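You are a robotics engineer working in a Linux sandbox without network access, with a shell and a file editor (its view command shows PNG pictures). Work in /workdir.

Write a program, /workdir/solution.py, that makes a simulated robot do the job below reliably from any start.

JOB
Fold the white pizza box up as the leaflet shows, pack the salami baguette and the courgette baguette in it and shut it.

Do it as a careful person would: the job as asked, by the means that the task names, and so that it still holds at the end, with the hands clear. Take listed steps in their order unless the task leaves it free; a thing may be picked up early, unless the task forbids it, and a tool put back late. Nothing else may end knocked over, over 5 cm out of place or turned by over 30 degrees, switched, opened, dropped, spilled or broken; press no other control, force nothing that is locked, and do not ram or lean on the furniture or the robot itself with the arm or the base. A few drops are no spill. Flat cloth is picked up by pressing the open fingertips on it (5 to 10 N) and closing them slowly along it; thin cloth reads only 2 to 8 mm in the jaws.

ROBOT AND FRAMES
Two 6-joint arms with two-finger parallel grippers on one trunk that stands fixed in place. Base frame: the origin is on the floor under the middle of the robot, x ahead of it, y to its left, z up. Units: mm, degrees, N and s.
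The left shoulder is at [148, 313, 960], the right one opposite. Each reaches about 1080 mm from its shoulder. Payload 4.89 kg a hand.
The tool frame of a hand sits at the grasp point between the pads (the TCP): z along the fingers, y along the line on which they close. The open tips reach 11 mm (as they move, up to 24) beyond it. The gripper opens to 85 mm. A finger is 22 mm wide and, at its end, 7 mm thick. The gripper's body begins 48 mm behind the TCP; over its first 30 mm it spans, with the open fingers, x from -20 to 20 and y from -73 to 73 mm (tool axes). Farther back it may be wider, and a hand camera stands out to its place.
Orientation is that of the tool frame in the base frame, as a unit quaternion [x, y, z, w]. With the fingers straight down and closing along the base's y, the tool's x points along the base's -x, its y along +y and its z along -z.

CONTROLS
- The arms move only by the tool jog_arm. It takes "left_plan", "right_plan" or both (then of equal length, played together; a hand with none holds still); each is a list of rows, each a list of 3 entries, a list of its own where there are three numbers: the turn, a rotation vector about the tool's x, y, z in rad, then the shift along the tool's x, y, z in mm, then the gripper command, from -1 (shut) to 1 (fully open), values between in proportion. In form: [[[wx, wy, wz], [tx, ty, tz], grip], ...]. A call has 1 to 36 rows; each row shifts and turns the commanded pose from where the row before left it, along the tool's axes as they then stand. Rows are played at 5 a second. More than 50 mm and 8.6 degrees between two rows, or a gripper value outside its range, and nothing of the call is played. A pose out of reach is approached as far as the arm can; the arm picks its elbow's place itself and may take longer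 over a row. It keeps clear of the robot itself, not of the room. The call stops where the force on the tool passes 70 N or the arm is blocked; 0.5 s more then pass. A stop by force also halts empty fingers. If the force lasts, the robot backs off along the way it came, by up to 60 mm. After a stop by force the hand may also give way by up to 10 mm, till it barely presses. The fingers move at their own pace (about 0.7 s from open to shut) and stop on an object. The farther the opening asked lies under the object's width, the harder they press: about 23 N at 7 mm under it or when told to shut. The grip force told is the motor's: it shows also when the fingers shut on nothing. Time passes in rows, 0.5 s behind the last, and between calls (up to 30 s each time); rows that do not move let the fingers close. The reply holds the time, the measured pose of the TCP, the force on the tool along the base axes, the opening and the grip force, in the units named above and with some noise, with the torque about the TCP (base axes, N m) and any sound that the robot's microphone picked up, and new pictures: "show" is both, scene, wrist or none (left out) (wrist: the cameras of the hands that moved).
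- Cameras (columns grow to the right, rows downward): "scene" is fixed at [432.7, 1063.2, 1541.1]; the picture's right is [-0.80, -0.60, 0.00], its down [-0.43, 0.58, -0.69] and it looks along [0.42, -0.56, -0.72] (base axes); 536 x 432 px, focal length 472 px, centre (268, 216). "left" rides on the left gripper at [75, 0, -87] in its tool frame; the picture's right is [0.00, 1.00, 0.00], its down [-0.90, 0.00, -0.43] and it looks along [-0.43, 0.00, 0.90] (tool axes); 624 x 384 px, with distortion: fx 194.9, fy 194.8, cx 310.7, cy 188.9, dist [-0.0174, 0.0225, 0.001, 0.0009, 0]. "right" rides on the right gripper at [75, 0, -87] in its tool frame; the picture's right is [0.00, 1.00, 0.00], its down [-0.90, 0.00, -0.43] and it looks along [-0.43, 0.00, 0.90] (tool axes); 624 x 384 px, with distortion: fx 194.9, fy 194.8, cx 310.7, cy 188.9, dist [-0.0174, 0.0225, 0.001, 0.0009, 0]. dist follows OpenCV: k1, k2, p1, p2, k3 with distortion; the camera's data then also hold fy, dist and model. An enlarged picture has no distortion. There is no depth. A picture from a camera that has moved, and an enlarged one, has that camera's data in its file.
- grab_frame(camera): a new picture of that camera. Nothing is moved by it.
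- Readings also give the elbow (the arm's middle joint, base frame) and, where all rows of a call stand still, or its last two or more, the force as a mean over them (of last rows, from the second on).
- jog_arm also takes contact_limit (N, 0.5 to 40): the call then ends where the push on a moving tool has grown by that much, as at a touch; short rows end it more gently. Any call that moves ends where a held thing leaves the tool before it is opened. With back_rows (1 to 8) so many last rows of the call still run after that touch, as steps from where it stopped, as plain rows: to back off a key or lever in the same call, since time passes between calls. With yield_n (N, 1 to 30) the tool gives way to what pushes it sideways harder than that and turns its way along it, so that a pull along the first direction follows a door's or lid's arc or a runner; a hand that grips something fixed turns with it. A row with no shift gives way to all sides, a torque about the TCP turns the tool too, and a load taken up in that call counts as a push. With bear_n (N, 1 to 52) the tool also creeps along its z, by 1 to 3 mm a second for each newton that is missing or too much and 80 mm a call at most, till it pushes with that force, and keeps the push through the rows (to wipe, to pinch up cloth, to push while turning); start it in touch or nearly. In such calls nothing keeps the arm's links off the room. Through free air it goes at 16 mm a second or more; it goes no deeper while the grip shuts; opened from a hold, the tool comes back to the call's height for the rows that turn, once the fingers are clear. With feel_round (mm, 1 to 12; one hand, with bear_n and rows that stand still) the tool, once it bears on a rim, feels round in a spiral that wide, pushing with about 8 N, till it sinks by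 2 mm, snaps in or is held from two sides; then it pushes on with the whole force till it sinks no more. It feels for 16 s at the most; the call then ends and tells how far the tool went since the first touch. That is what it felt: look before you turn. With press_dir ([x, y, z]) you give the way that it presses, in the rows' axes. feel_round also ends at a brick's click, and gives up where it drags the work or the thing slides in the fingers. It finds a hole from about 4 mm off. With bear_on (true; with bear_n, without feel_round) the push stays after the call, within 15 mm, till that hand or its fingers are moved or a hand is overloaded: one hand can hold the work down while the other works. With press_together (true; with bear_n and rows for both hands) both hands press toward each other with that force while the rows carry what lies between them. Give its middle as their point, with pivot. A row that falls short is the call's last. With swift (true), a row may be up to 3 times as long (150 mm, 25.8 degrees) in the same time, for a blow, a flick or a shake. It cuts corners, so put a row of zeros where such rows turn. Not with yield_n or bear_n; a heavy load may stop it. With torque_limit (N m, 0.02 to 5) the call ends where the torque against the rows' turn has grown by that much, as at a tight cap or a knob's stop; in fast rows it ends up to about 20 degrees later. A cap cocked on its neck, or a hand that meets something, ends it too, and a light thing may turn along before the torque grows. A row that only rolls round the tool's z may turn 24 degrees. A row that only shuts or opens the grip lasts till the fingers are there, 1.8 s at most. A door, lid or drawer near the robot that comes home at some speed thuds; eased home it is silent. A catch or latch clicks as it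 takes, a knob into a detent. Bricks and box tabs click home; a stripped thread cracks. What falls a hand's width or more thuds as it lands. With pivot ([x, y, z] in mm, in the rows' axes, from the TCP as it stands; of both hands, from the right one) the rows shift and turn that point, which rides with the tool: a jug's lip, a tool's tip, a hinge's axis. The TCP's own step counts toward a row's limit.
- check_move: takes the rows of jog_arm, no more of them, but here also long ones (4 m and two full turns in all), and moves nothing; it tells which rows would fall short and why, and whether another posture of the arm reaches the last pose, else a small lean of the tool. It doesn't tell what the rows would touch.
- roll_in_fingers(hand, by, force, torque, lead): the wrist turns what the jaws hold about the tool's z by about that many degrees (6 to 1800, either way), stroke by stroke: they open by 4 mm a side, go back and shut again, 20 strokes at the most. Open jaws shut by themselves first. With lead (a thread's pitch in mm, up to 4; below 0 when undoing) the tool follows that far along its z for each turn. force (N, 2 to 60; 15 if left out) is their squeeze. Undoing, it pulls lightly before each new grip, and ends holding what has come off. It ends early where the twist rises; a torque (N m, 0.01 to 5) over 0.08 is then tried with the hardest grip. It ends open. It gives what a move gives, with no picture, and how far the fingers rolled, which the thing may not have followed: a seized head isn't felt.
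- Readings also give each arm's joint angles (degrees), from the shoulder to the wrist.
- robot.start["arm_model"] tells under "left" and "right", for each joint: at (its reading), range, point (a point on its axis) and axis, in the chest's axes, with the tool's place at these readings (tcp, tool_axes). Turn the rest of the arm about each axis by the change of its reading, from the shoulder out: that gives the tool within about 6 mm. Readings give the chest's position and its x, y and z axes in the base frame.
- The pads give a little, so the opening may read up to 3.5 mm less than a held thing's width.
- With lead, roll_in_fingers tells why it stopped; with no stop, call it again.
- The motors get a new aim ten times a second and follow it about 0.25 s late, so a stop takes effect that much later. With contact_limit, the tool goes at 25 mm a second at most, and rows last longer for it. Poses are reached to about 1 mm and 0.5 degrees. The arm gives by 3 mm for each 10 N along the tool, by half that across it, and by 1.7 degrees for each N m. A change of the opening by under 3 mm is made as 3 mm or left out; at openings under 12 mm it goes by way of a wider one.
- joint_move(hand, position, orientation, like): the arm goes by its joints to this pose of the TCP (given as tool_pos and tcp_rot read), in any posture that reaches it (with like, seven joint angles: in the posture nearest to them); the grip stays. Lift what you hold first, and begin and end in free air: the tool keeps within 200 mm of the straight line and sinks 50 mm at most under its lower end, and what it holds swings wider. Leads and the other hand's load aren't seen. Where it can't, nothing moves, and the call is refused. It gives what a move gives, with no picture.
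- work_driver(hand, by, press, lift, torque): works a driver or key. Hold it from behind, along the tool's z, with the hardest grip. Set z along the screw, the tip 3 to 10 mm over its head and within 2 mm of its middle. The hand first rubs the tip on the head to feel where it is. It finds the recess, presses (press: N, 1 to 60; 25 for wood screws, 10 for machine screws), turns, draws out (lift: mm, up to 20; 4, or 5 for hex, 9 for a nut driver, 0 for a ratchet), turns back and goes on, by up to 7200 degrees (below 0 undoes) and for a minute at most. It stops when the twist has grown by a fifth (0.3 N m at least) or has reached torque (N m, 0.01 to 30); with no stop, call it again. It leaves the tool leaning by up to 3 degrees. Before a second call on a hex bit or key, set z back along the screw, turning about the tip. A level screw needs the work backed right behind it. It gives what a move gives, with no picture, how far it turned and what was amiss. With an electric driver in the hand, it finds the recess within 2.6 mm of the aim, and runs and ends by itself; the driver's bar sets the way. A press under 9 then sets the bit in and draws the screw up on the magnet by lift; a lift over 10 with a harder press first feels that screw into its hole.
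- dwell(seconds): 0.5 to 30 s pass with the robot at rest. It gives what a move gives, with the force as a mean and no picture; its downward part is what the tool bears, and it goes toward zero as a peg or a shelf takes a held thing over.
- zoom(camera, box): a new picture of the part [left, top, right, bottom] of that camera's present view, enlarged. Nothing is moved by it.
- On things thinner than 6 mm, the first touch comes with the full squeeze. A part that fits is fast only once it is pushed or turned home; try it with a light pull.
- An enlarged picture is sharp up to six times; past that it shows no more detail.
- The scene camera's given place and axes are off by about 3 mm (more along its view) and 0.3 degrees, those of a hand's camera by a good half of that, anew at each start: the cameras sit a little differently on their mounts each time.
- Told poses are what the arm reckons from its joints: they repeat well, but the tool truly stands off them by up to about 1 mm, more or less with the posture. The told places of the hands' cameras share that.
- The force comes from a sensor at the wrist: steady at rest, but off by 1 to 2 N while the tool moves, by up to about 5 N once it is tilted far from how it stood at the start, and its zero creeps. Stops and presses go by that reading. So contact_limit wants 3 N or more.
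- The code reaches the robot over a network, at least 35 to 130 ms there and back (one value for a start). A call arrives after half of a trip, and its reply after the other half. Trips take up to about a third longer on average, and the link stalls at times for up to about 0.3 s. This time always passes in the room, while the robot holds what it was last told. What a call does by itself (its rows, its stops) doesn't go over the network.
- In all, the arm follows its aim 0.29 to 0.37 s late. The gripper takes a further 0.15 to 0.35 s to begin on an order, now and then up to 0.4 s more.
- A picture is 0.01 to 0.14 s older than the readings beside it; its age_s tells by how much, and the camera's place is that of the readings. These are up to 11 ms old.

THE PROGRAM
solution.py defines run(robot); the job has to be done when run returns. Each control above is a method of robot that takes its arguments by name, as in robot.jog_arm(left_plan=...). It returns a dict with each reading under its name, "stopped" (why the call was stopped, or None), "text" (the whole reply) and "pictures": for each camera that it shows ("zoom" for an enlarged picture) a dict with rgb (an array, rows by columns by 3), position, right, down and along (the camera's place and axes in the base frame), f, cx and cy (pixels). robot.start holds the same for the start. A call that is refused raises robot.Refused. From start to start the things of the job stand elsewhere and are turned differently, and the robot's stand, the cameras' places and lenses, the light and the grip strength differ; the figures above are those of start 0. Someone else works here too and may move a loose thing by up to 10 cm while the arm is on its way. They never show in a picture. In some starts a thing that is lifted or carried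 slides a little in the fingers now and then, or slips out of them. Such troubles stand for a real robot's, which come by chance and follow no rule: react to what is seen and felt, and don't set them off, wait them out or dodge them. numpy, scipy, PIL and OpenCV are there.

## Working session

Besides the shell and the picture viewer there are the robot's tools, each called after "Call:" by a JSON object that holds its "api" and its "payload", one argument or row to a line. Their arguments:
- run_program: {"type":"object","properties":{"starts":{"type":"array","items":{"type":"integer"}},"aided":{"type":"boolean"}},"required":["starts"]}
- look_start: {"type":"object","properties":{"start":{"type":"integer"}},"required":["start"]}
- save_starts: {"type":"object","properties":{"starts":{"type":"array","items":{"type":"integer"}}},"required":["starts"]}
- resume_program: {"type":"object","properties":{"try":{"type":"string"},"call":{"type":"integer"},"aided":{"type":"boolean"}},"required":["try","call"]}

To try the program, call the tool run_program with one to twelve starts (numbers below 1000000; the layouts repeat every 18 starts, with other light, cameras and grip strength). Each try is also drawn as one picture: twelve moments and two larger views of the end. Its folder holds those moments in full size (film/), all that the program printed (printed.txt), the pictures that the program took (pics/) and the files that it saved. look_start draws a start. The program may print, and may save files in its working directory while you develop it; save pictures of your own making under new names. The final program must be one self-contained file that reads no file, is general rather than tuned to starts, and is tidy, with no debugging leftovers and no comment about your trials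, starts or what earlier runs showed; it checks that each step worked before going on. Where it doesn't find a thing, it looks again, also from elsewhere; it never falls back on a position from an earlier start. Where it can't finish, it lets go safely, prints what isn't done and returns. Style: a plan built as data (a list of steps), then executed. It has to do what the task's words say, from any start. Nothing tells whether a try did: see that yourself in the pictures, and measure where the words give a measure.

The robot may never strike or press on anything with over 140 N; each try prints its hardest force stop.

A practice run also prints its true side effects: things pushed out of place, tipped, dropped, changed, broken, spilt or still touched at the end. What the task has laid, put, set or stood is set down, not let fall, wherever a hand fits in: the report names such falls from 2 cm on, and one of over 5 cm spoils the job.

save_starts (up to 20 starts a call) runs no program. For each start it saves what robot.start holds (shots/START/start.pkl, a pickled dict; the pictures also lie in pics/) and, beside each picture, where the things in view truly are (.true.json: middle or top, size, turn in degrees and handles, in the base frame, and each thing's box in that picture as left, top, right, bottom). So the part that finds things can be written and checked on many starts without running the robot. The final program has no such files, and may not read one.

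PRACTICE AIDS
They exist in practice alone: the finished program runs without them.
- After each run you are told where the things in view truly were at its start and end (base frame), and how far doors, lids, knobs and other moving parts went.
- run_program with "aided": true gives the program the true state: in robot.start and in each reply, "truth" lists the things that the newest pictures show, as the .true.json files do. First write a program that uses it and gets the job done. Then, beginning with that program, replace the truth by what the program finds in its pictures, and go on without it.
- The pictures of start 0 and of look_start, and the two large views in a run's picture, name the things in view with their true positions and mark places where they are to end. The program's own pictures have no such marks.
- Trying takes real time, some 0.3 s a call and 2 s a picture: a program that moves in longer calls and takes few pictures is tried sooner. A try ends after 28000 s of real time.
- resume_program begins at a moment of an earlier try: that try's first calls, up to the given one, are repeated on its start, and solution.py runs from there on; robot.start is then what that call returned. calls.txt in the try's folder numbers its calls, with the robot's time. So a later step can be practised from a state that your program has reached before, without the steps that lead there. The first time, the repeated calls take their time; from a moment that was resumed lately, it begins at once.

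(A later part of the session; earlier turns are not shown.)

View /tmp/a.png

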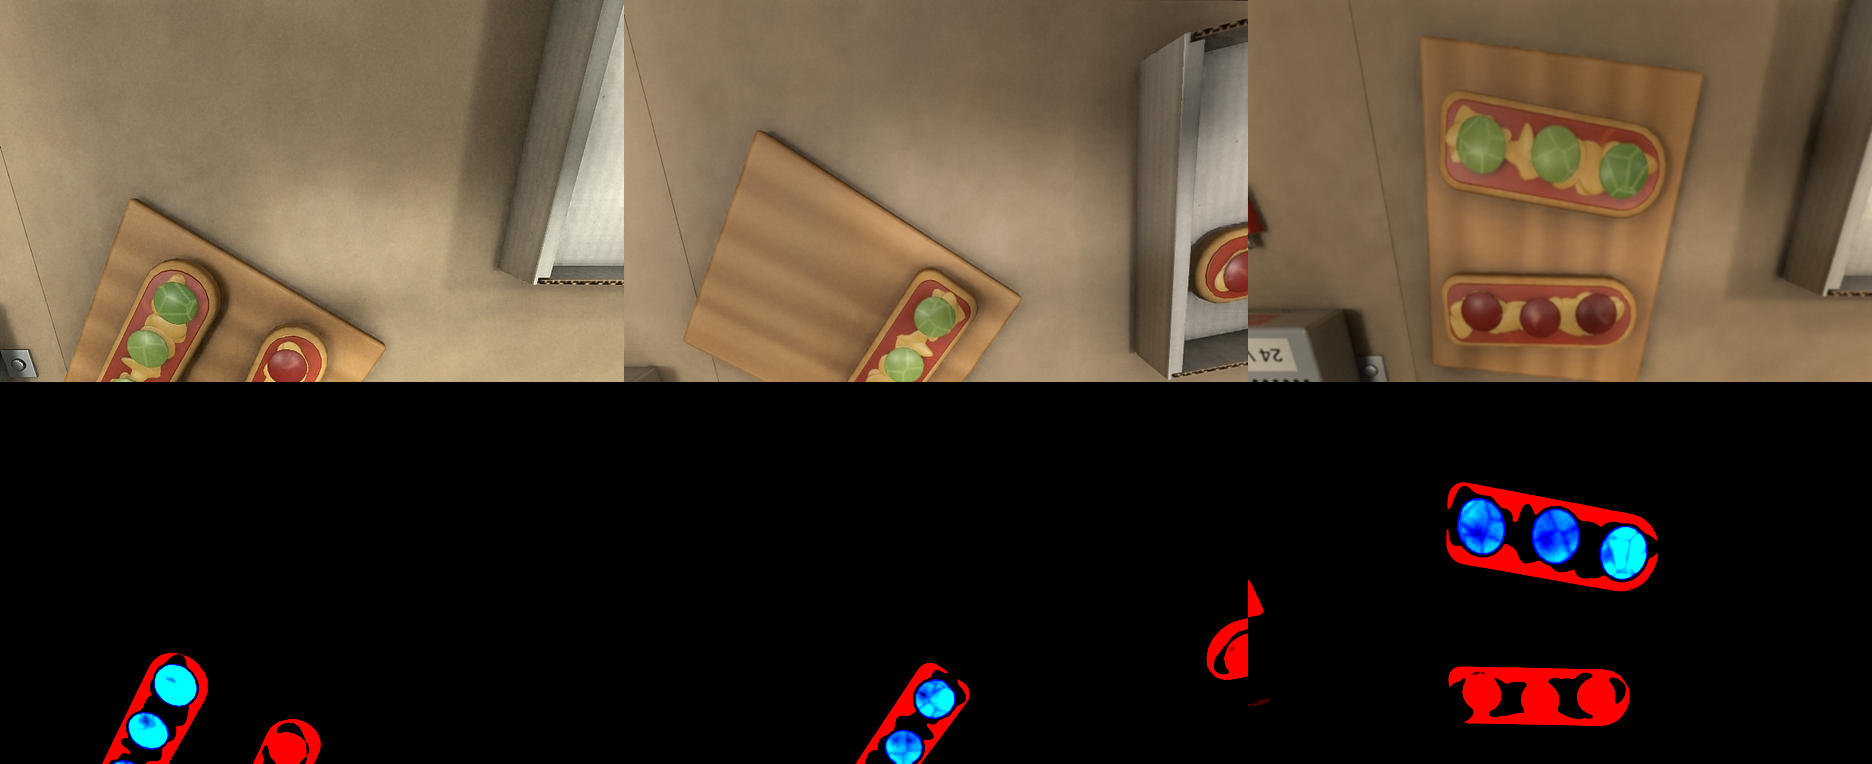

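```bash
cd /workdir; ls; wc -l src/*.py dev/*.py; cat dev/build.sh; cat src/a_geo.py
```

```text
__pycache__
dev
pics
runs
shots
solution.py
src
start0
   228 src/a_geo.py
   140 src/b_hand.py
   258 src/c1_eye.py
    63 src/c2_state.py
   456 src/d_job.py
    76 src/e_plan.py
    13 dev/calib_all.py
    15 dev/e1.py
    10 dev/e10.py
    16 dev/e11.py
    20 dev/e12.py
    21 dev/e13.py
    20 dev/e14.py
     8 dev/e15.py
     6 dev/e16.py
    10 dev/e17.py
     6 dev/e18.py
     6 dev/e19.py
    22 dev/e2.py
     6 dev/e20.py
    13 dev/e21.py
    21 dev/e22.py
    15 dev/e23.py
    22 dev/e24.py
    30 dev/e25.py
    21 dev/e26.py
     4 dev/e27.py
     5 dev/e28.py
    13 dev/e29.py
    20 dev/e3.py
    20 dev/e4.py
    31 dev/e5.py
    23 dev/e6.py
    22 dev/e7.py
    10 dev/e8.py
    14 dev/e9.py
    33 dev/eval_box.py
    15 dev/gshow.py
    54 dev/kin.py
   119 dev/lib0.py
    18 dev/maps.py
    64 dev/mock.py
   420 dev/ops.py
    40 dev/rect.py
    34 dev/resume.py
    61 dev/shim.py
    33 dev/vis.py
  2575 total
#!/bin/bash
cd /workdir; cat src/a_geo.py src/b_hand.py $(ls src/c1_eye.py 2>/dev/null) src/c2_state.py src/d_job.py src/e_plan.py "$@" > solution.py; python3 -m py_compile solution.py && python3 -m pyflakes solution.py 2>/dev/null; true
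"""Fold the pizza box as its leaflet shows, pack both baguettes and shut it.

Card springs back, so every fold is bent past its angle until it rests where it is wanted. The left hand
folds and looks, the right hand holds. PLAN at the end lists the steps, each with the test that it must pass.
Units are mm, degrees, N and s; a pose is a 4 x 4 matrix in the base frame.
"""
from collections import namedtuple
from contextlib import suppress

import cv2
import numpy as np
from scipy import ndimage
from scipy.spatial.transform import Rotation


class Trouble(Exception):
    """A step did not go as planned."""


# ---------------------------------------------------------------- poses

X, Y, Z = np.eye(3)
DOWN = np.diag([-1.0, 1.0, -1.0])


def sind(a):
    return np.sin(np.radians(a))


def cosd(a):
    return np.cos(np.radians(a))


def wrap(a, period=360):
    return (a + period / 2) % period - period / 2


def rot(axis, angle):
    return Rotation.from_rotvec(np.multiply.outer(np.radians(angle), axis)).as_matrix()


def pose(R=np.eye(3), p=(0, 0, 0)):
    M = np.zeros(np.broadcast_shapes(np.shape(R)[:-2], np.shape(p)[:-1]) + (4, 4))
    M[..., :3, :3], M[..., :3, 3], M[..., 3, 3] = R, p, 1
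    return M


def apply(M, points):
    return np.asarray(points, float) @ M[:3, :3].T + M[:3, 3]


def about(point, axis, angle):
    R = rot(axis, angle)
    return pose(R, point - R @ point)


def placed(R, point, tool_point):
    """The pose with orientation R that puts a point of the tool at a point in space."""
    return pose(R, np.asarray(point, float) - R @ tool_point)


def axes(y, z):
    return np.stack([np.cross(y, z), y, z], 1)


def raised(M, height):
    return pose(p=(0, 0, height)) @ M


def backed(M, distance):
    return M @ pose(p=(0, 0, -distance))


def ramp(keys, counts):
    """Even steps from key to key, without the first key."""
    return [k for a, b, n in zip(keys, keys[1:], counts) for k in np.linspace(a, b, n + 1)[1:]]


def tip(width):
    """How far the fingertips stand beyond the TCP at this opening."""
    return np.sqrt(57.5 ** 2 - (width / 2 - 5.6) ** 2) - 33.0


# ---------------------------------------------------------------- the box

CARD = 3.0
SET = 0.6  # the share of a long-held bend that a crease keeps
WALL_TOP = 50.5

# Flat coordinates: origin under the middle of the floor, y toward the lid, x away from the robot.
# Each panel has its parent, a point of its crease, the way it extends from there, its size and its cut edges.
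Panel = namedtuple("Panel", "parent hinge out length breadth cuts")


def mirrored(*lines):
    return list(lines) + [[(-x, y) for x, y in reversed(line)] for line in lines]


def side_panels(name, s):
    def cut(*line):
        return [[(s * x, y) for x, y in line[::s]]]
    return {
        name: Panel("floor", (91.5 * s, 0), (s, 0), 48.3, 176, cut((139.8, -93), (139.8, 95))),
        name + " front ear": Panel(name, (116 * s, -93.2), (0, -1), 60.6, 40, cut(
            (94.9, -96), (94.9, -153.2), (128, -153.2), (138, -133.2), (138, -96))),
        name + " back ear": Panel(name, (116 * s, 93.2), (0, 1), 57.0, 40, cut(
            (138, 97), (138, 130), (128, 150), (94.9, 150), (94.9, 97))),
        name + " wing": Panel("lid", (87.6 * s, 260), (s, 0), 39.8, 124, cut(
            (88, 151.2), (97.9, 154.9), (105.9, 161.3), (112.4, 168.5), (119.7, 180.4), (127.4, 196),
            (127.4, 307), (88, 323))),
    }


PANELS = {
    "floor": Panel(None, (0, 0), (0, 1), 0, 0, mirrored([(32, -87.6), (69, -87.6)], [(69, -91), (32, -91)])),
    "front": Panel("floor", (0, -96.5), (0, -1), 47.8, 176, mirrored([(93, -144.3), (93, -100)])),
    "top": Panel("front", (0, -144.3), (0, -1), 6.7, 176, []),
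    "inner": Panel("top", (0, -151), (0, -1), 47.2, 172, [[(-32, -197.6), (32, -197.6)]] + mirrored(
        [(35, -200.5), (67, -200.5)], [(70, -197.6), (86.5, -197.6), (89, -151)])),
    "back": Panel("floor", (0, 96.5), (0, 1), 48.5, 176, mirrored([(92, 98), (92, 145)])),
    "lid": Panel("back", (0, 145), (0, 1), 183.0, 172, []),
    "flap": Panel("lid", (0, 328), (0, 1), 42.0, 160, [[(82.5, 331), (70.5, 369.3), (-70.5, 369.3), (-82.5, 331)]]),
    **side_panels("near", -1),
    **side_panels("far", 1),
}
HINGES = [name for name in PANELS if name != "floor"]
Edge = namedtuple("Edge", "points outward")


def sample_cuts(lines, spacing=4.0):
    """Points along cut edges, which run anticlockwise round their panel, and the way out of it at each."""
    points, outward = [], []
    for line in lines:
        for a, b in zip(np.array(line, float), np.array(line[1:], float)):
            length = np.linalg.norm(b - a)
            count = max(1, int(length / spacing))
            points += [(*(a + (b - a) * (k + 0.5) / count), 0) for k in range(count)]
            outward += [((b - a)[1] / length, (a - b)[0] / length, 0)] * count
    return Edge(np.array(points), np.array(outward))


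EDGES = {name: sample_cuts(panel.cuts) for name, panel in PANELS.items() if panel.cuts}


class Box:
    """Where the box lies, and the angle of each crease. With arrays for some of these, it is a row of guesses."""

    def __init__(self, x, y, yaw, z, angles=None):
        self.x, self.y, self.yaw, self.z = x, y, yaw, z
        self.angles = dict.fromkeys(HINGES, 0.0) if angles is None else angles
        self.base = pose(rot(Z, yaw), np.stack(np.broadcast_arrays(x, y, z), -1))

    def __getitem__(self, name):
        return self.angles[name]

    @property
    def place(self):
        return np.array([self.x, self.y, self.yaw])

    @property
    def middle(self):
        """The point of the table under the middle of the box as it is now folded."""
        along = np.concatenate([apply(self.at((0, 0, 0)).frame(name), EDGES[name].points)[:, 1] for name in EDGES])
        return apply(self.base, (0, (along.min() + along.max()) / 2, 0))

    def at(self, place):
        return Box(*place, self.z, self.angles)

    def bent(self, **angles):
        return Box(self.x, self.y, self.yaw, self.z, {**self.angles, **angles})

    def nudged(self, x=0, y=0, yaw=0, z=0, **turns):
        angles = {name: angle + turns.get(name, 0) for name, angle in self.angles.items()}
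        return Box(self.x + x, self.y + y, self.yaw + yaw, self.z + z, angles)

    def frame(self, name):
        """From a panel's flat coordinates to the base frame."""
        panel = PANELS[name]
        if panel.parent is None:
            return self.base
        axis = np.array([panel.out[1], -panel.out[0], 0.0])
        return self.frame(panel.parent) @ about(np.array([*panel.hinge, CARD / 2]), axis, self[name])

    def crease(self, name, along=0.0):
        panel = PANELS[name]
        out = np.array([*panel.out, 0.0])
        across = np.cross(Z, out)
        local = pose(np.stack([out, across, Z], 1), np.array([*panel.hinge, 0]) + along * across)
        return Crease(self.frame(panel.parent) @ local, panel.length, out[1] - out[0])


class Crease(namedtuple("Crease", "frame length hand")):
    """Poses of the left tool at a crease. Its frame has x along the unbent panel and z off the inner face."""

    def moved(self, M):
        return self._replace(frame=M @ self.frame)

    @staticmethod
    def point(angle, radius, face=0):
        """A point of the panel: face is 1 on the inside, -1 on the outside and 0 in the middle of the card."""
        lift = face * CARD / 2
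        return np.array([radius * cosd(angle) - lift * sind(angle), 0,
                         CARD / 2 + radius * sind(angle) + lift * cosd(angle)])

    def jaws(self, slope, width, point, finger=0, swing=0):
        """Jaws across the crease, the fingers at a slope as a panel would be. The inner fingertip (finger -1),
        the outer one (1) or their middle (0) is at point; swing leans the tool along the crease."""
        R = axes(self.hand * np.array([sind(slope), 0, -cosd(slope)]), -np.array([cosd(slope), 0, sind(slope)]))
        return self.frame @ placed(R @ rot(Y, swing), point, [0, self.hand * finger * width / 2, tip(width)])

    def pinch(self, angle, radius, swing=0):
        """Holding the panel by its faces, with the fingertips at a radius from the crease."""
        return self.jaws(angle, CARD, self.point(angle, radius), swing=swing)


# ---------------------------------------------------------------- the baguettes

FOOD = (132.0, 50.0, 22.0)
TOPPING = (122.0, 40.0, 19.0)
SALAMI, COURGETTE = "salami baguette", "courgette baguette"


class Food(namedtuple("Food", "x y yaw z")):
    """Where a baguette lies: its middle, the way it points and the height of its underside."""

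    @property
    def frame(self):
        return pose(rot(Z, self.yaw), (self.x, self.y, self.z))
```

```bash
cd /workdir; cat src/b_hand.py
```

```text
# ---------------------------------------------------------------- the hands

SHUT = 0.0
STILL = (None, None)


class Hand:
    """One arm. It keeps the pose last commanded, since the robot takes its moves as steps from there."""

    def __init__(self, robot, side):
        self.robot, self.side = robot, side
        self.reply = robot.start
        self.sounds = ""
        if side + "_tool_pos" not in self.reply:
            self.wait(0.5)
        self.aim = self.pose
        self.opening = self.width

    @property
    def pose(self):
        turn = Rotation.from_quat(self.reply[self.side + "_tcp_rot"])
        return pose(turn.as_matrix(), self.reply[self.side + "_tool_pos"])

    @property
    def width(self):
        return self.reply[self.side + "_grip_width"]

    @property
    def squeeze(self):
        return self.reply[self.side + "_gripper_force"]

    def note(self, reply):
        self.reply = reply
        self.sounds += str(reply.get("heard", ""))

    def wait(self, seconds):
        """Rest, and return the mean force on the tool."""
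        self.note(self.robot.dwell(seconds=seconds))
        return np.array(self.reply[self.side + "_mean force"])

    def sample(self, way, turn):
        """Cut waypoints (pose, opening[, mm a row]) into rows; None keeps the pose or the opening."""
        rows, last, last_width = [], self.aim, self.opening
        for goal, width, *pace in way:
            goal = last if goal is None else goal
            width = last_width if width is None else width
            spin = Rotation.from_matrix(last[:3, :3].T @ goal[:3, :3]).as_rotvec()
            shift = goal[:3, 3] - last[:3, 3]
            need = max(np.linalg.norm(shift) / (pace[0] if pace else 40), np.degrees(np.linalg.norm(spin)) / turn)
            for u in np.linspace(0, 1, max(1, int(np.ceil(need - 1e-6))) + 1)[1:]:
                rows.append((pose(last[:3, :3] @ cv2.Rodrigues(u * spin)[0], last[:3, 3] + u * shift),
                             last_width + u * (width - last_width)))
            last, last_width = goal, width
        return rows

    def plan(self, rows):
        steps = [np.linalg.inv(a) @ b for a, (b, _) in zip([self.aim] + [r[0] for r in rows], rows)]
        return [[Rotation.from_matrix(D[:3, :3]).as_rotvec().tolist(), D[:3, 3].tolist(),
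                 float(np.clip(width / 42.5 - 1, -1, 1))] for D, (_, width) in zip(steps, rows)]

    def move(self, way, turn=7.5, touch=None, give=15):
        """Follow the waypoints. With touch (N), stop at a push that strong and return True.
        The tool may end short by give, else the move has failed."""
        rows = self.sample(way, turn)
        options = {} if touch is None else {"contact_limit": touch}
        for _ in range(len(rows) + 12):
            part, rows = rows[:36], rows[36:]
            self.note(self.robot.jog_arm(**{self.side + "_plan": self.plan(part)}, **options))
            stop = self.reply["stopped"]
            self.aim, self.opening = part[-1]
            if stop:
                done = int(stop.split("row ")[1].split()[0].strip(":,;")) if "row " in stop else len(part)
                self.aim, self.opening = self.pose, part[min(done, len(part)) - 1][1]
                if "held thing" in stop:
                    rows = part[min(done, len(part)) - 1:] + rows
                elif touch is not None and "blocked" not in stop:
                    return True
                else:
                    raise Trouble(f"the {self.side} hand was {stop}")
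            elif np.linalg.norm(self.pose[:3, 3] - self.aim[:3, 3]) > give:
                self.aim = self.pose
                raise Trouble(f"the {self.side} hand fell short of its goal")
            if not rows:
                return False
        raise Trouble(f"the {self.side} hand keeps being stopped")

    def travel(self, *goals, width=None, pace=40):
        """Go through free air, leaning and turning separately so that the wrist never winds up, and take the
        pose that was reached as the start of the next move."""
        way, last = [], self.aim
        for goal in goals:
            a, b = self.split(last), self.split(goal)
            count = int(max(np.linalg.norm((b - a)[:3]) / pace, np.linalg.norm((b - a)[3:]) / 7.5)) + 1
            way += [(self.join(k), width) for k in ramp([a, b], [count])]
            last = goal
        self.move(way + [STILL], turn=8.5)
        self.aim = self.pose

    def reach(self, goal, width, above=80):
        """Come down to a pose from above."""
        self.travel(raised(goal, above), width=width)
        self.move([(goal, None, 25)])

    def rise(self, height):
        self.move([(raised(self.aim, min(height, 15)), None, 5), (raised(self.aim, height), None, 25)])

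    @staticmethod
    def split(M):
        """A pose as position, lean from the vertical and turn about it."""
        axis = np.cross(-Z, M[:3, 2])
        lean = axis / max(np.linalg.norm(axis), 1e-9) * np.degrees(np.arccos(np.clip(-M[2, 2], -1, 1)))
        spin = rot(lean, -1) @ M[:3, :3] @ DOWN.T
        return np.array([*M[:3, 3], *lean[:2], np.degrees(np.arctan2(spin[1, 0], spin[0, 0]))])

    @staticmethod
    def join(k):
        return pose(rot([k[3], k[4], 0], 1) @ rot(Z, k[5]) @ DOWN, k[:3])

    def grip(self, width):
        """Set the opening and wait until the fingers have stopped."""
        self.opening = width
        self.move([STILL] * 4)
        self.settle()

    def settle(self):
        for _ in range(4):
            before = self.width
            self.wait(0.5)
            if abs(self.width - before) < 0.4:
                return

    def expect(self, low, high, what):
        if not low <= self.width <= high:
            raise Trouble(f"the {self.side} hand holds no {what}: the fingers stand at {self.width:.1f} mm")

    def let_go(self, width, back=60):
        self.grip(width)
        self.move([(backed(self.aim, back), None, 15)])
```

```bash
cd /workdir; cat src/c1_eye.py; cat src/c2_state.py
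```

```text
# ---------------------------------------------------------------- seeing

class Picture:
    """An undistorted picture. White card is told from the table and from its brown cut edges by its colour."""

    def __init__(self, shot, mount):
        camera = np.array([shot["right"], shot["down"], shot["along"]])
        lens = np.array([[shot["f"], 0, shot["cx"]], [0, shot["f"], shot["cy"]], [0, 0, 1]])
        self.camera, self.eye, self.rays = camera, shot["position"] + mount @ camera, lens @ camera
        self.tone = np.log(cv2.GaussianBlur(shot["rgb"].astype(np.float32), (0, 0), 0.7) + 8)
        self.light, self.warmth = self.tone.mean(2), self.tone[..., 0] - self.tone[..., 2]
        bright = np.percentile(self.light, 90)
        tints = np.percentile(self.warmth[self.light > bright - 0.5], (5, 95))
        self.tint = cv2.GaussianBlur(self.warmth, (0, 0), 1) - min(tints[0], tints[1] - 0.28)
        self.lit = np.clip((self.light - bright + 0.9) / 0.2, -0.3, 1)
        self.card = np.minimum(np.clip((0.14 - self.tint) / 0.05, -1, 1), self.lit)

    def pixels(self, points):
        seen = (points - self.eye) @ self.rays.T
        return seen[..., :2] / np.maximum(seen[..., 2:], 1)

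    @staticmethod
    def sample(layer, pixels):
        return ndimage.map_coordinates(layer, [pixels[..., 1], pixels[..., 0]], order=1, cval=np.nan)

    def plan(self, z, step, reach):
        """A square grid on a level plane under the camera, and its pixels."""
        ticks = np.arange(-reach, reach + 1, step)
        grid = np.stack(np.broadcast_arrays(self.eye[0] + ticks[:, None], self.eye[1] + ticks, z), -1)
        return grid, self.pixels(grid)

    def match(self, layer, polygons, z, yaws, step, reach):
        """Lay a flat shape over a layer: for each place, the best score (1 is perfect) and the yaw that gives it."""
        grid, pixels = self.plan(z, step, reach)
        half = int(max(np.linalg.norm(p[:, :2], axis=1).max() for p in polygons) / step) + 6
        flat = np.pad(np.nan_to_num(self.sample(layer, pixels)), half).astype(np.float32)
        scores = []
        for yaw in yaws:
            shape = np.zeros((2 * half + 1,) * 2, np.float32)
            for polygon in polygons:
                corners = (polygon @ rot(Z, yaw).T)[:, 1::-1] / step + half
                cv2.fillConvexPoly(shape, cv2.convexHull(np.round(16 * corners).astype(np.int32)), 1, shift=4)
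            rim = cv2.dilate(shape, cv2.getStructuringElement(cv2.MORPH_ELLIPSE, (11, 11))) - shape
            scores.append(cv2.matchTemplate(flat, shape / shape.sum() - rim / rim.sum(), cv2.TM_CCORR) / 2)
        return grid, np.max(scores, 0), np.asarray(yaws)[np.argmax(scores, 0)]


def crease_line(panel):
    across = np.array([panel.out[1], -panel.out[0]]) * panel.breadth / 2
    return [[panel.hinge - across, panel.hinge + across]]


FOLDS = {name: sample_cuts(crease_line(PANELS[name]), 8) for name in HINGES}
BORDER = sample_cuts(mirrored([(75.4, 168), (75.4, 305)]) + [[(-65, y), (65, y)] for y in (157.4, 315.6)])
OUTLINES = {name: np.vstack([EDGES[n].points for n in EDGES if n == name]
                            + [FOLDS[n].points for n in HINGES if name in (n, PANELS[n].parent)]) for name in PANELS}
STEP, LINE, FOLD = range(3)
Marks = namedtuple("Marks", "points pixels normals kind weight inside")


def marks(picture, box, names):
    """Where the edges of some panels show. A cut edge is a step from white, or a dark line where its
    corrugation faces the camera, as is the border printed on the lid; a bent crease is a change of shade."""
    found = []

    def add(frame, edge, offset, kind, weight, facing):
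        def place(points):
            return points @ np.swapaxes(frame[..., :3, :3], -1, -2) + frame[..., None, :3, 3]
        flat = edge.points + offset
        points = place(flat)
        pixels = picture.pixels(points)
        along = picture.pixels(place(flat + np.cross(Z, edge.outward))) - pixels
        length = np.linalg.norm(along, axis=-1) + 1e-6
        normals = along[..., ::-1] * (-1, 1) * (facing / length)[..., None]
        inside = picture.pixels(place(flat - 14 * edge.outward))
        found.append(Marks(points, pixels, normals, (kind + 0 * length)[..., None],
                           (weight * np.minimum(length, 1))[..., None], inside))

    def eye_in(frame):
        return (picture.eye - frame[..., None, :3, 3]) @ frame[..., :3, :3] - CARD / 2 * Z

    for name in names:
        if "front ear" in name and np.min(box["front"]) > 75:
            continue
        frame = box.frame(name)
        eye = eye_in(frame)
        facing = np.where(eye[..., 2] > 0, 1, -1)
        if name in EDGES:
            sight = eye - EDGES[name].points
            fluted = (sight * EDGES[name].outward).sum(-1) > 0.35 * np.linalg.norm(sight, axis=-1)
            height = CARD / 2 * (1 + facing * ~fluted)
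            add(frame, EDGES[name], height[..., None] * Z, np.where(fluted, LINE, STEP), 1, facing)
        if name in FOLDS:
            angle = np.asarray(box[name])[..., None]
            side = np.where((facing > 0) & (eye_in(box.frame(PANELS[name].parent))[..., 2] > 0), 1, -1)
            corner = Z + np.tan(np.radians(np.clip(angle, 0, 100)) / 2)[..., None] * (*PANELS[name].out, 0)
            add(frame, FOLDS[name], CARD / 2 * (Z + side[..., None] * corner), FOLD, angle > 35, facing)
        if name == "lid":
            add(frame, BORDER, 0, LINE, eye[..., 2] < -100, facing)
    lead = np.broadcast_shapes(*(m.points.shape[:-2] for m in found))
    return Marks(*(np.concatenate([np.broadcast_to(a, lead + a.shape[-2:]) for a in field], -2) for field in zip(*found)))


def hidden(picture, box, points, panels=PANELS):
    """Which points lie behind some panel."""
    behind = np.zeros(points.shape[:-1], bool)
    for name in panels:
        flatten = np.linalg.inv(box.frame(name) @ pose(p=CARD / 2 * Z))
        eye, flat = apply(flatten, picture.eye), apply(flatten, points)
        through = flat + (eye - flat) * (flat[..., 2:] / (flat[..., 2:] - eye[2] + 1e-9))
        within = (through > OUTLINES[name].min(0)) & (through < OUTLINES[name].max(0))
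        behind |= within[..., :2].all(-1) & (flat[..., 2] * np.sign(eye[2]) < -0.6 * CARD)
    return behind


def contrast(picture, seen, shift=0.0, flank=2.0):
    """How clearly each mark shows, when shifted across itself."""
    span = np.where(seen.kind == LINE, 2.5, flank)
    spots = np.array([seen.pixels + (shift + k * span) * seen.normals for k in (-1, 0, 1)])
    light, cold = picture.sample(picture.light, spots), -3 * picture.sample(picture.warmth, spots)
    inner, middle, outer = light + cold
    line = 0.7 * np.minimum(inner, outer) + 0.3 * np.maximum(inner, outer) - middle
    return np.where(seen.kind[..., 0] == LINE, line, np.hypot(light[0] - light[2], cold[0] - cold[2]) - 0.05) / 0.45


def evidence(picture, seen):
    """For each mark, how much the picture speaks for it (up to 0.7) or against it."""
    broad = ((seen.pixels - seen.inside) * seen.normals).sum(-1) > 4.5
    table = (picture.sample(picture.tint, seen.inside) > 0.19) & broad & (seen.kind[..., 0] != FOLD)
    return np.nan_to_num(np.tanh(np.maximum(contrast(picture, seen), 0)) - 0.3 - table) * seen.weight[..., 0]


def branch(name):
    return [name] + [n for child in HINGES if PANELS[child].parent == name for n in branch(child)]


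def lattice(*ticks):
    return [a.ravel() for a in np.meshgrid(*ticks)]


def likeness(picture, box):
    """The share of the box's edges that the picture bears out."""
    seen = marks(picture, box, PANELS)
    shown = ~hidden(picture, box, seen.points)
    return evidence(picture, seen)[shown].sum() / seen.weight[shown].sum() / 0.7


def scan_place(picture, box, names):
    ticks = np.arange(-9, 10, 2.25)
    x, y, yaw = lattice(ticks, ticks, ticks / 3)
    shown = ~hidden(picture, box, marks(picture, box, names).points)
    best = np.argmax(evidence(picture, marks(picture, box.nudged(x, y, yaw), names)) @ shown)
    return box.nudged(x[best], y[best], yaw[best])


def scan_creases(picture, box, guesses):
    """The best of some guesses for a crease and for creases beyond it. The present angles are favoured."""
    moving = branch(next(iter(guesses)))
    guesses = {name: np.append(angles, box[name]) for name, angles in guesses.items()}
    seen = marks(picture, box.bent(**guesses), moving)
    shown = ~hidden(picture, box, seen.points, [name for name in PANELS if name not in moving])
    change = sum(np.abs(angles - box[name]) for name, angles in guesses.items())
    best = np.argmax((evidence(picture, seen) * shown).sum(-1) - np.minimum(change / 5, 2))
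    return box.bent(**{name: angles[best] for name, angles in guesses.items()})


def refine(picture, box, free, names=PANELS):
    """Adjust the free values together, till the marks lie on the edges found beside them."""
    shifts = np.arange(-3, 3.1, 0.25)
    for _ in range(4):
        seen = marks(picture, box, names)
        profile = np.nan_to_num(contrast(picture, seen, shifts[:, None, None], flank=1))
        miss = shifts[profile.argmax(0)]
        trust = (seen.weight[:, 0] * np.clip(2 * profile.max(0) - 0.3, 0, 1) * (np.abs(miss) < 3)
                 * ~hidden(picture, box, seen.points))
        nudged = marks(picture, box.nudged(**dict(zip(free, 1e-3 * np.eye(len(free))))), names)
        slopes = ((nudged.pixels - seen.pixels) * seen.normals).sum(-1) / 1e-3
        trust *= np.abs(slopes).max(0) < 30
        step, weight = 0, trust
        for _ in range(5):
            step = np.linalg.solve(slopes * weight @ slopes.T + 0.2 * np.eye(len(free)), slopes * weight @ miss)
            weight = trust / (1 + ((miss - step @ slopes) / 0.7) ** 2)
        box = box.nudged(**dict(zip(free, step)))
    return box


def silhouette_place(picture, box, turn):
    """Search the whole picture for the box's outline, turned by up to so many degrees."""
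    home = box.at((0, 0, 0))
    eye = home.middle + (picture.eye[2] - box.z) * Z
    corners = [apply(home.frame(name), OUTLINES[name]) for name in PANELS]
    shadows = [eye + (c - eye) * (box.z - eye[2]) / (c[:, 2:] - eye[2]) for c in corners]
    grid, score, yaw = picture.match(picture.card, shadows, box.z, box.yaw + np.arange(-turn, turn + 1, 2), 4, 500)
    best = np.unravel_index(score.argmax(), score.shape)
    return box.at((*grid[best][:2], yaw[best]))


def crease_guesses(loose):
    """What to try for the creases that are free to move, each before those beyond it."""
    guesses = {name: {name: np.arange(-24 if "ear" in name else 0, 125, 1.5)}
               for name in HINGES if name not in ("top", "lid")}
    front, roll = lattice(np.arange(0.0, 91, 3), np.arange(0.0, 181, 6))
    top = np.interp(roll, (50, 100, 180), (0, 30, 90))
    guesses["front"] = {"front": front, "top": top, "inner": roll - top}
    back, lid = lattice(np.arange(0.0, 91, 1.5), np.arange(0.0, 97, 2) if "lid" in loose else [0])
    guesses["back"] = {"back": back, "lid": lid}
    return [guesses[name] for name in guesses if name in loose]


def fit_box(picture, box, loose, anchor, place):
    """Measure a box that lies within a centimetre of a guess, beginning with the anchor panels."""
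    box = refine(picture, scan_place(picture, box, anchor), place, anchor)
    for guesses in 2 * crease_guesses(loose):
        box = scan_creases(picture, box, guesses)
    return refine(picture, box, (*place, *loose))


def find_box(picture, box, loose=(), turn=40, place=("x", "y", "yaw")):
    """The box, near a guess or wherever its outline is, or None if the picture does not show it."""
    rigid = [name for name in PANELS if not any(name in branch(crease) for crease in loose)]
    fits = [fit_box(picture, guess, loose, anchor, place)
            for guess, anchor in ((box, PANELS), (box, rigid), (silhouette_place(picture, box, turn), rigid))]
    best = max(fits, key=lambda fit: likeness(picture, fit))
    return best if likeness(picture, best) > 0.3 else None


def find_baguettes(picture, z):
    """The baguettes that a picture shows, by their red and green topping, taken to lie at a height."""
    red, green, blue = np.moveaxis(picture.tone, 2, 0)
    leafy = np.clip((green - red - 0.05) / 0.08, 0, 1)
    topping = np.maximum(np.clip((red - 2 * green + blue - 0.1) / 0.15, 0, 1), leafy)
    arc = np.arange(5, 360, 10)
    outline = np.stack([TOPPING[1] / 2 * cosd(arc) + (TOPPING[0] - TOPPING[1]) / 2 * np.sign(cosd(arc)),
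                        TOPPING[1] / 2 * sind(arc), 0 * arc], 1)
    height = picture.eye[2] - z
    grid, score, yaw = picture.match(2 * topping, [outline], z + TOPPING[2], np.arange(0, 180, 2.0),
                                     height / 210, 1.1 * height)
    found = {}
    for _ in range(2):
        best = np.unravel_index(score.argmax(), score.shape)
        if score[best] > 0.45:
            food = Food(*grid[best][:2], yaw[best], z)
            spine = picture.pixels(apply(food.frame, [(u, 0, TOPPING[2]) for u in range(-50, 51, 2)]))
            found.setdefault(COURGETTE if np.nanmean(picture.sample(leafy, spine)) > 0.2 else SALAMI, food)
            DBG.append(score[best])
        score[np.linalg.norm(grid - grid[best], axis=-1) < 45] = 0
    return found


def find_table_edge(picture, z):
    """The x at which the table begins, or None."""
    grid, pixels = picture.plan(z, 1, 400)
    table = np.clip((picture.sample(picture.tint, pixels) - 0.08) / 0.12, 0, 1)
    rise = np.nansum(table[2:] - table[:-2], axis=1)
    near = ndimage.uniform_filter1d(rise, 9) * 4.5
    return grid[1 + np.argmax(near + rise), 0, 0] if near.max() > 120 else None
DBG=[]

# ---------------------------------------------------------------- what is known

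LEFT_ARM_AXIS = np.array([60.0, 420.0])
RIGHT_REST = pose(DOWN, (520, -120, 1040))


class Job:
    """The two hands, and what is known of the scene."""

    def __init__(self, robot):
        self.robot = robot
        self.left, self.right = Hand(robot, "left"), Hand(robot, "right")
        self.box = self.edge = None
        self.food, self.packed, self.served = {}, {}, []
        self.hold = None
        self.clicked = self.carrying = False

    def note_food(self, name, food):
        """Remember where a baguette was seen, and which half of the box it lies in, if any."""
        self.food[name] = food
        ends = apply(np.linalg.inv(self.box.base) @ food.frame, [(u, 0, 0) for u in (-41, 41)])[:, :2]
        side = np.sign(ends[0, 0])
        self.packed.pop(name, None)
        if np.all(np.abs(ends - (40 * side, 0)) < (13, 60)):
            self.packed[name] = side

    def free_right(self):
        if self.hold not in (None, "thumb"):
            self.right.grip(30)
        if self.hold is not None:
            self.right.move([(backed(self.right.aim, 70), None, 15)])
            self.right.travel(backed(raised(self.right.aim, 25), 80), RIGHT_REST)
        self.hold = None

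    def free_left(self):
        hand = self.left
        hand.aim = hand.pose
        if self.carrying:
            hand.move([(raised(hand.aim, self.box.z + tip(FOOD[1]) - hand.aim[2, 3]), None, 3)], touch=3)
            self.carrying = False
        if hand.aim[2, 3] < self.box.z + 250:
            hand.grip(min(max(hand.width + 8, 24), 85))
            hand.move([(backed(hand.aim, 40), None, 10), (raised(backed(hand.aim, 40), 60), None, 20)], give=np.inf)
            hand.aim = hand.pose

    def let_go(self):
        """Set down what is carried, open both hands and take them clear of the box."""
        for release in (self.free_left, self.free_right):
            with suppress(Trouble, self.robot.Refused):
                release()

    def view(self, point, yaw, height):
        """An enlarged picture from the left hand's camera, from a height over a point."""
        R = rot(Z, yaw)
        spot = np.array(point, float) + R @ (45, 0, height - 87)
        way = spot[:2] - LEFT_ARM_AXIS
        spot[:2] = LEFT_ARM_AXIS + way * min(1, 790 / np.linalg.norm(way))
        goal = pose(R @ DOWN, spot)
        climb = np.clip(spot[2] - self.left.aim[2, 3] - 100, 0, 80)
        self.left.travel(raised(self.left.aim, climb), goal, width=85)
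        self.left.wait(0.5)
        return self.robot.zoom(camera="left", box=[156, 0, 468, 192])["pictures"]["zoom"]
```

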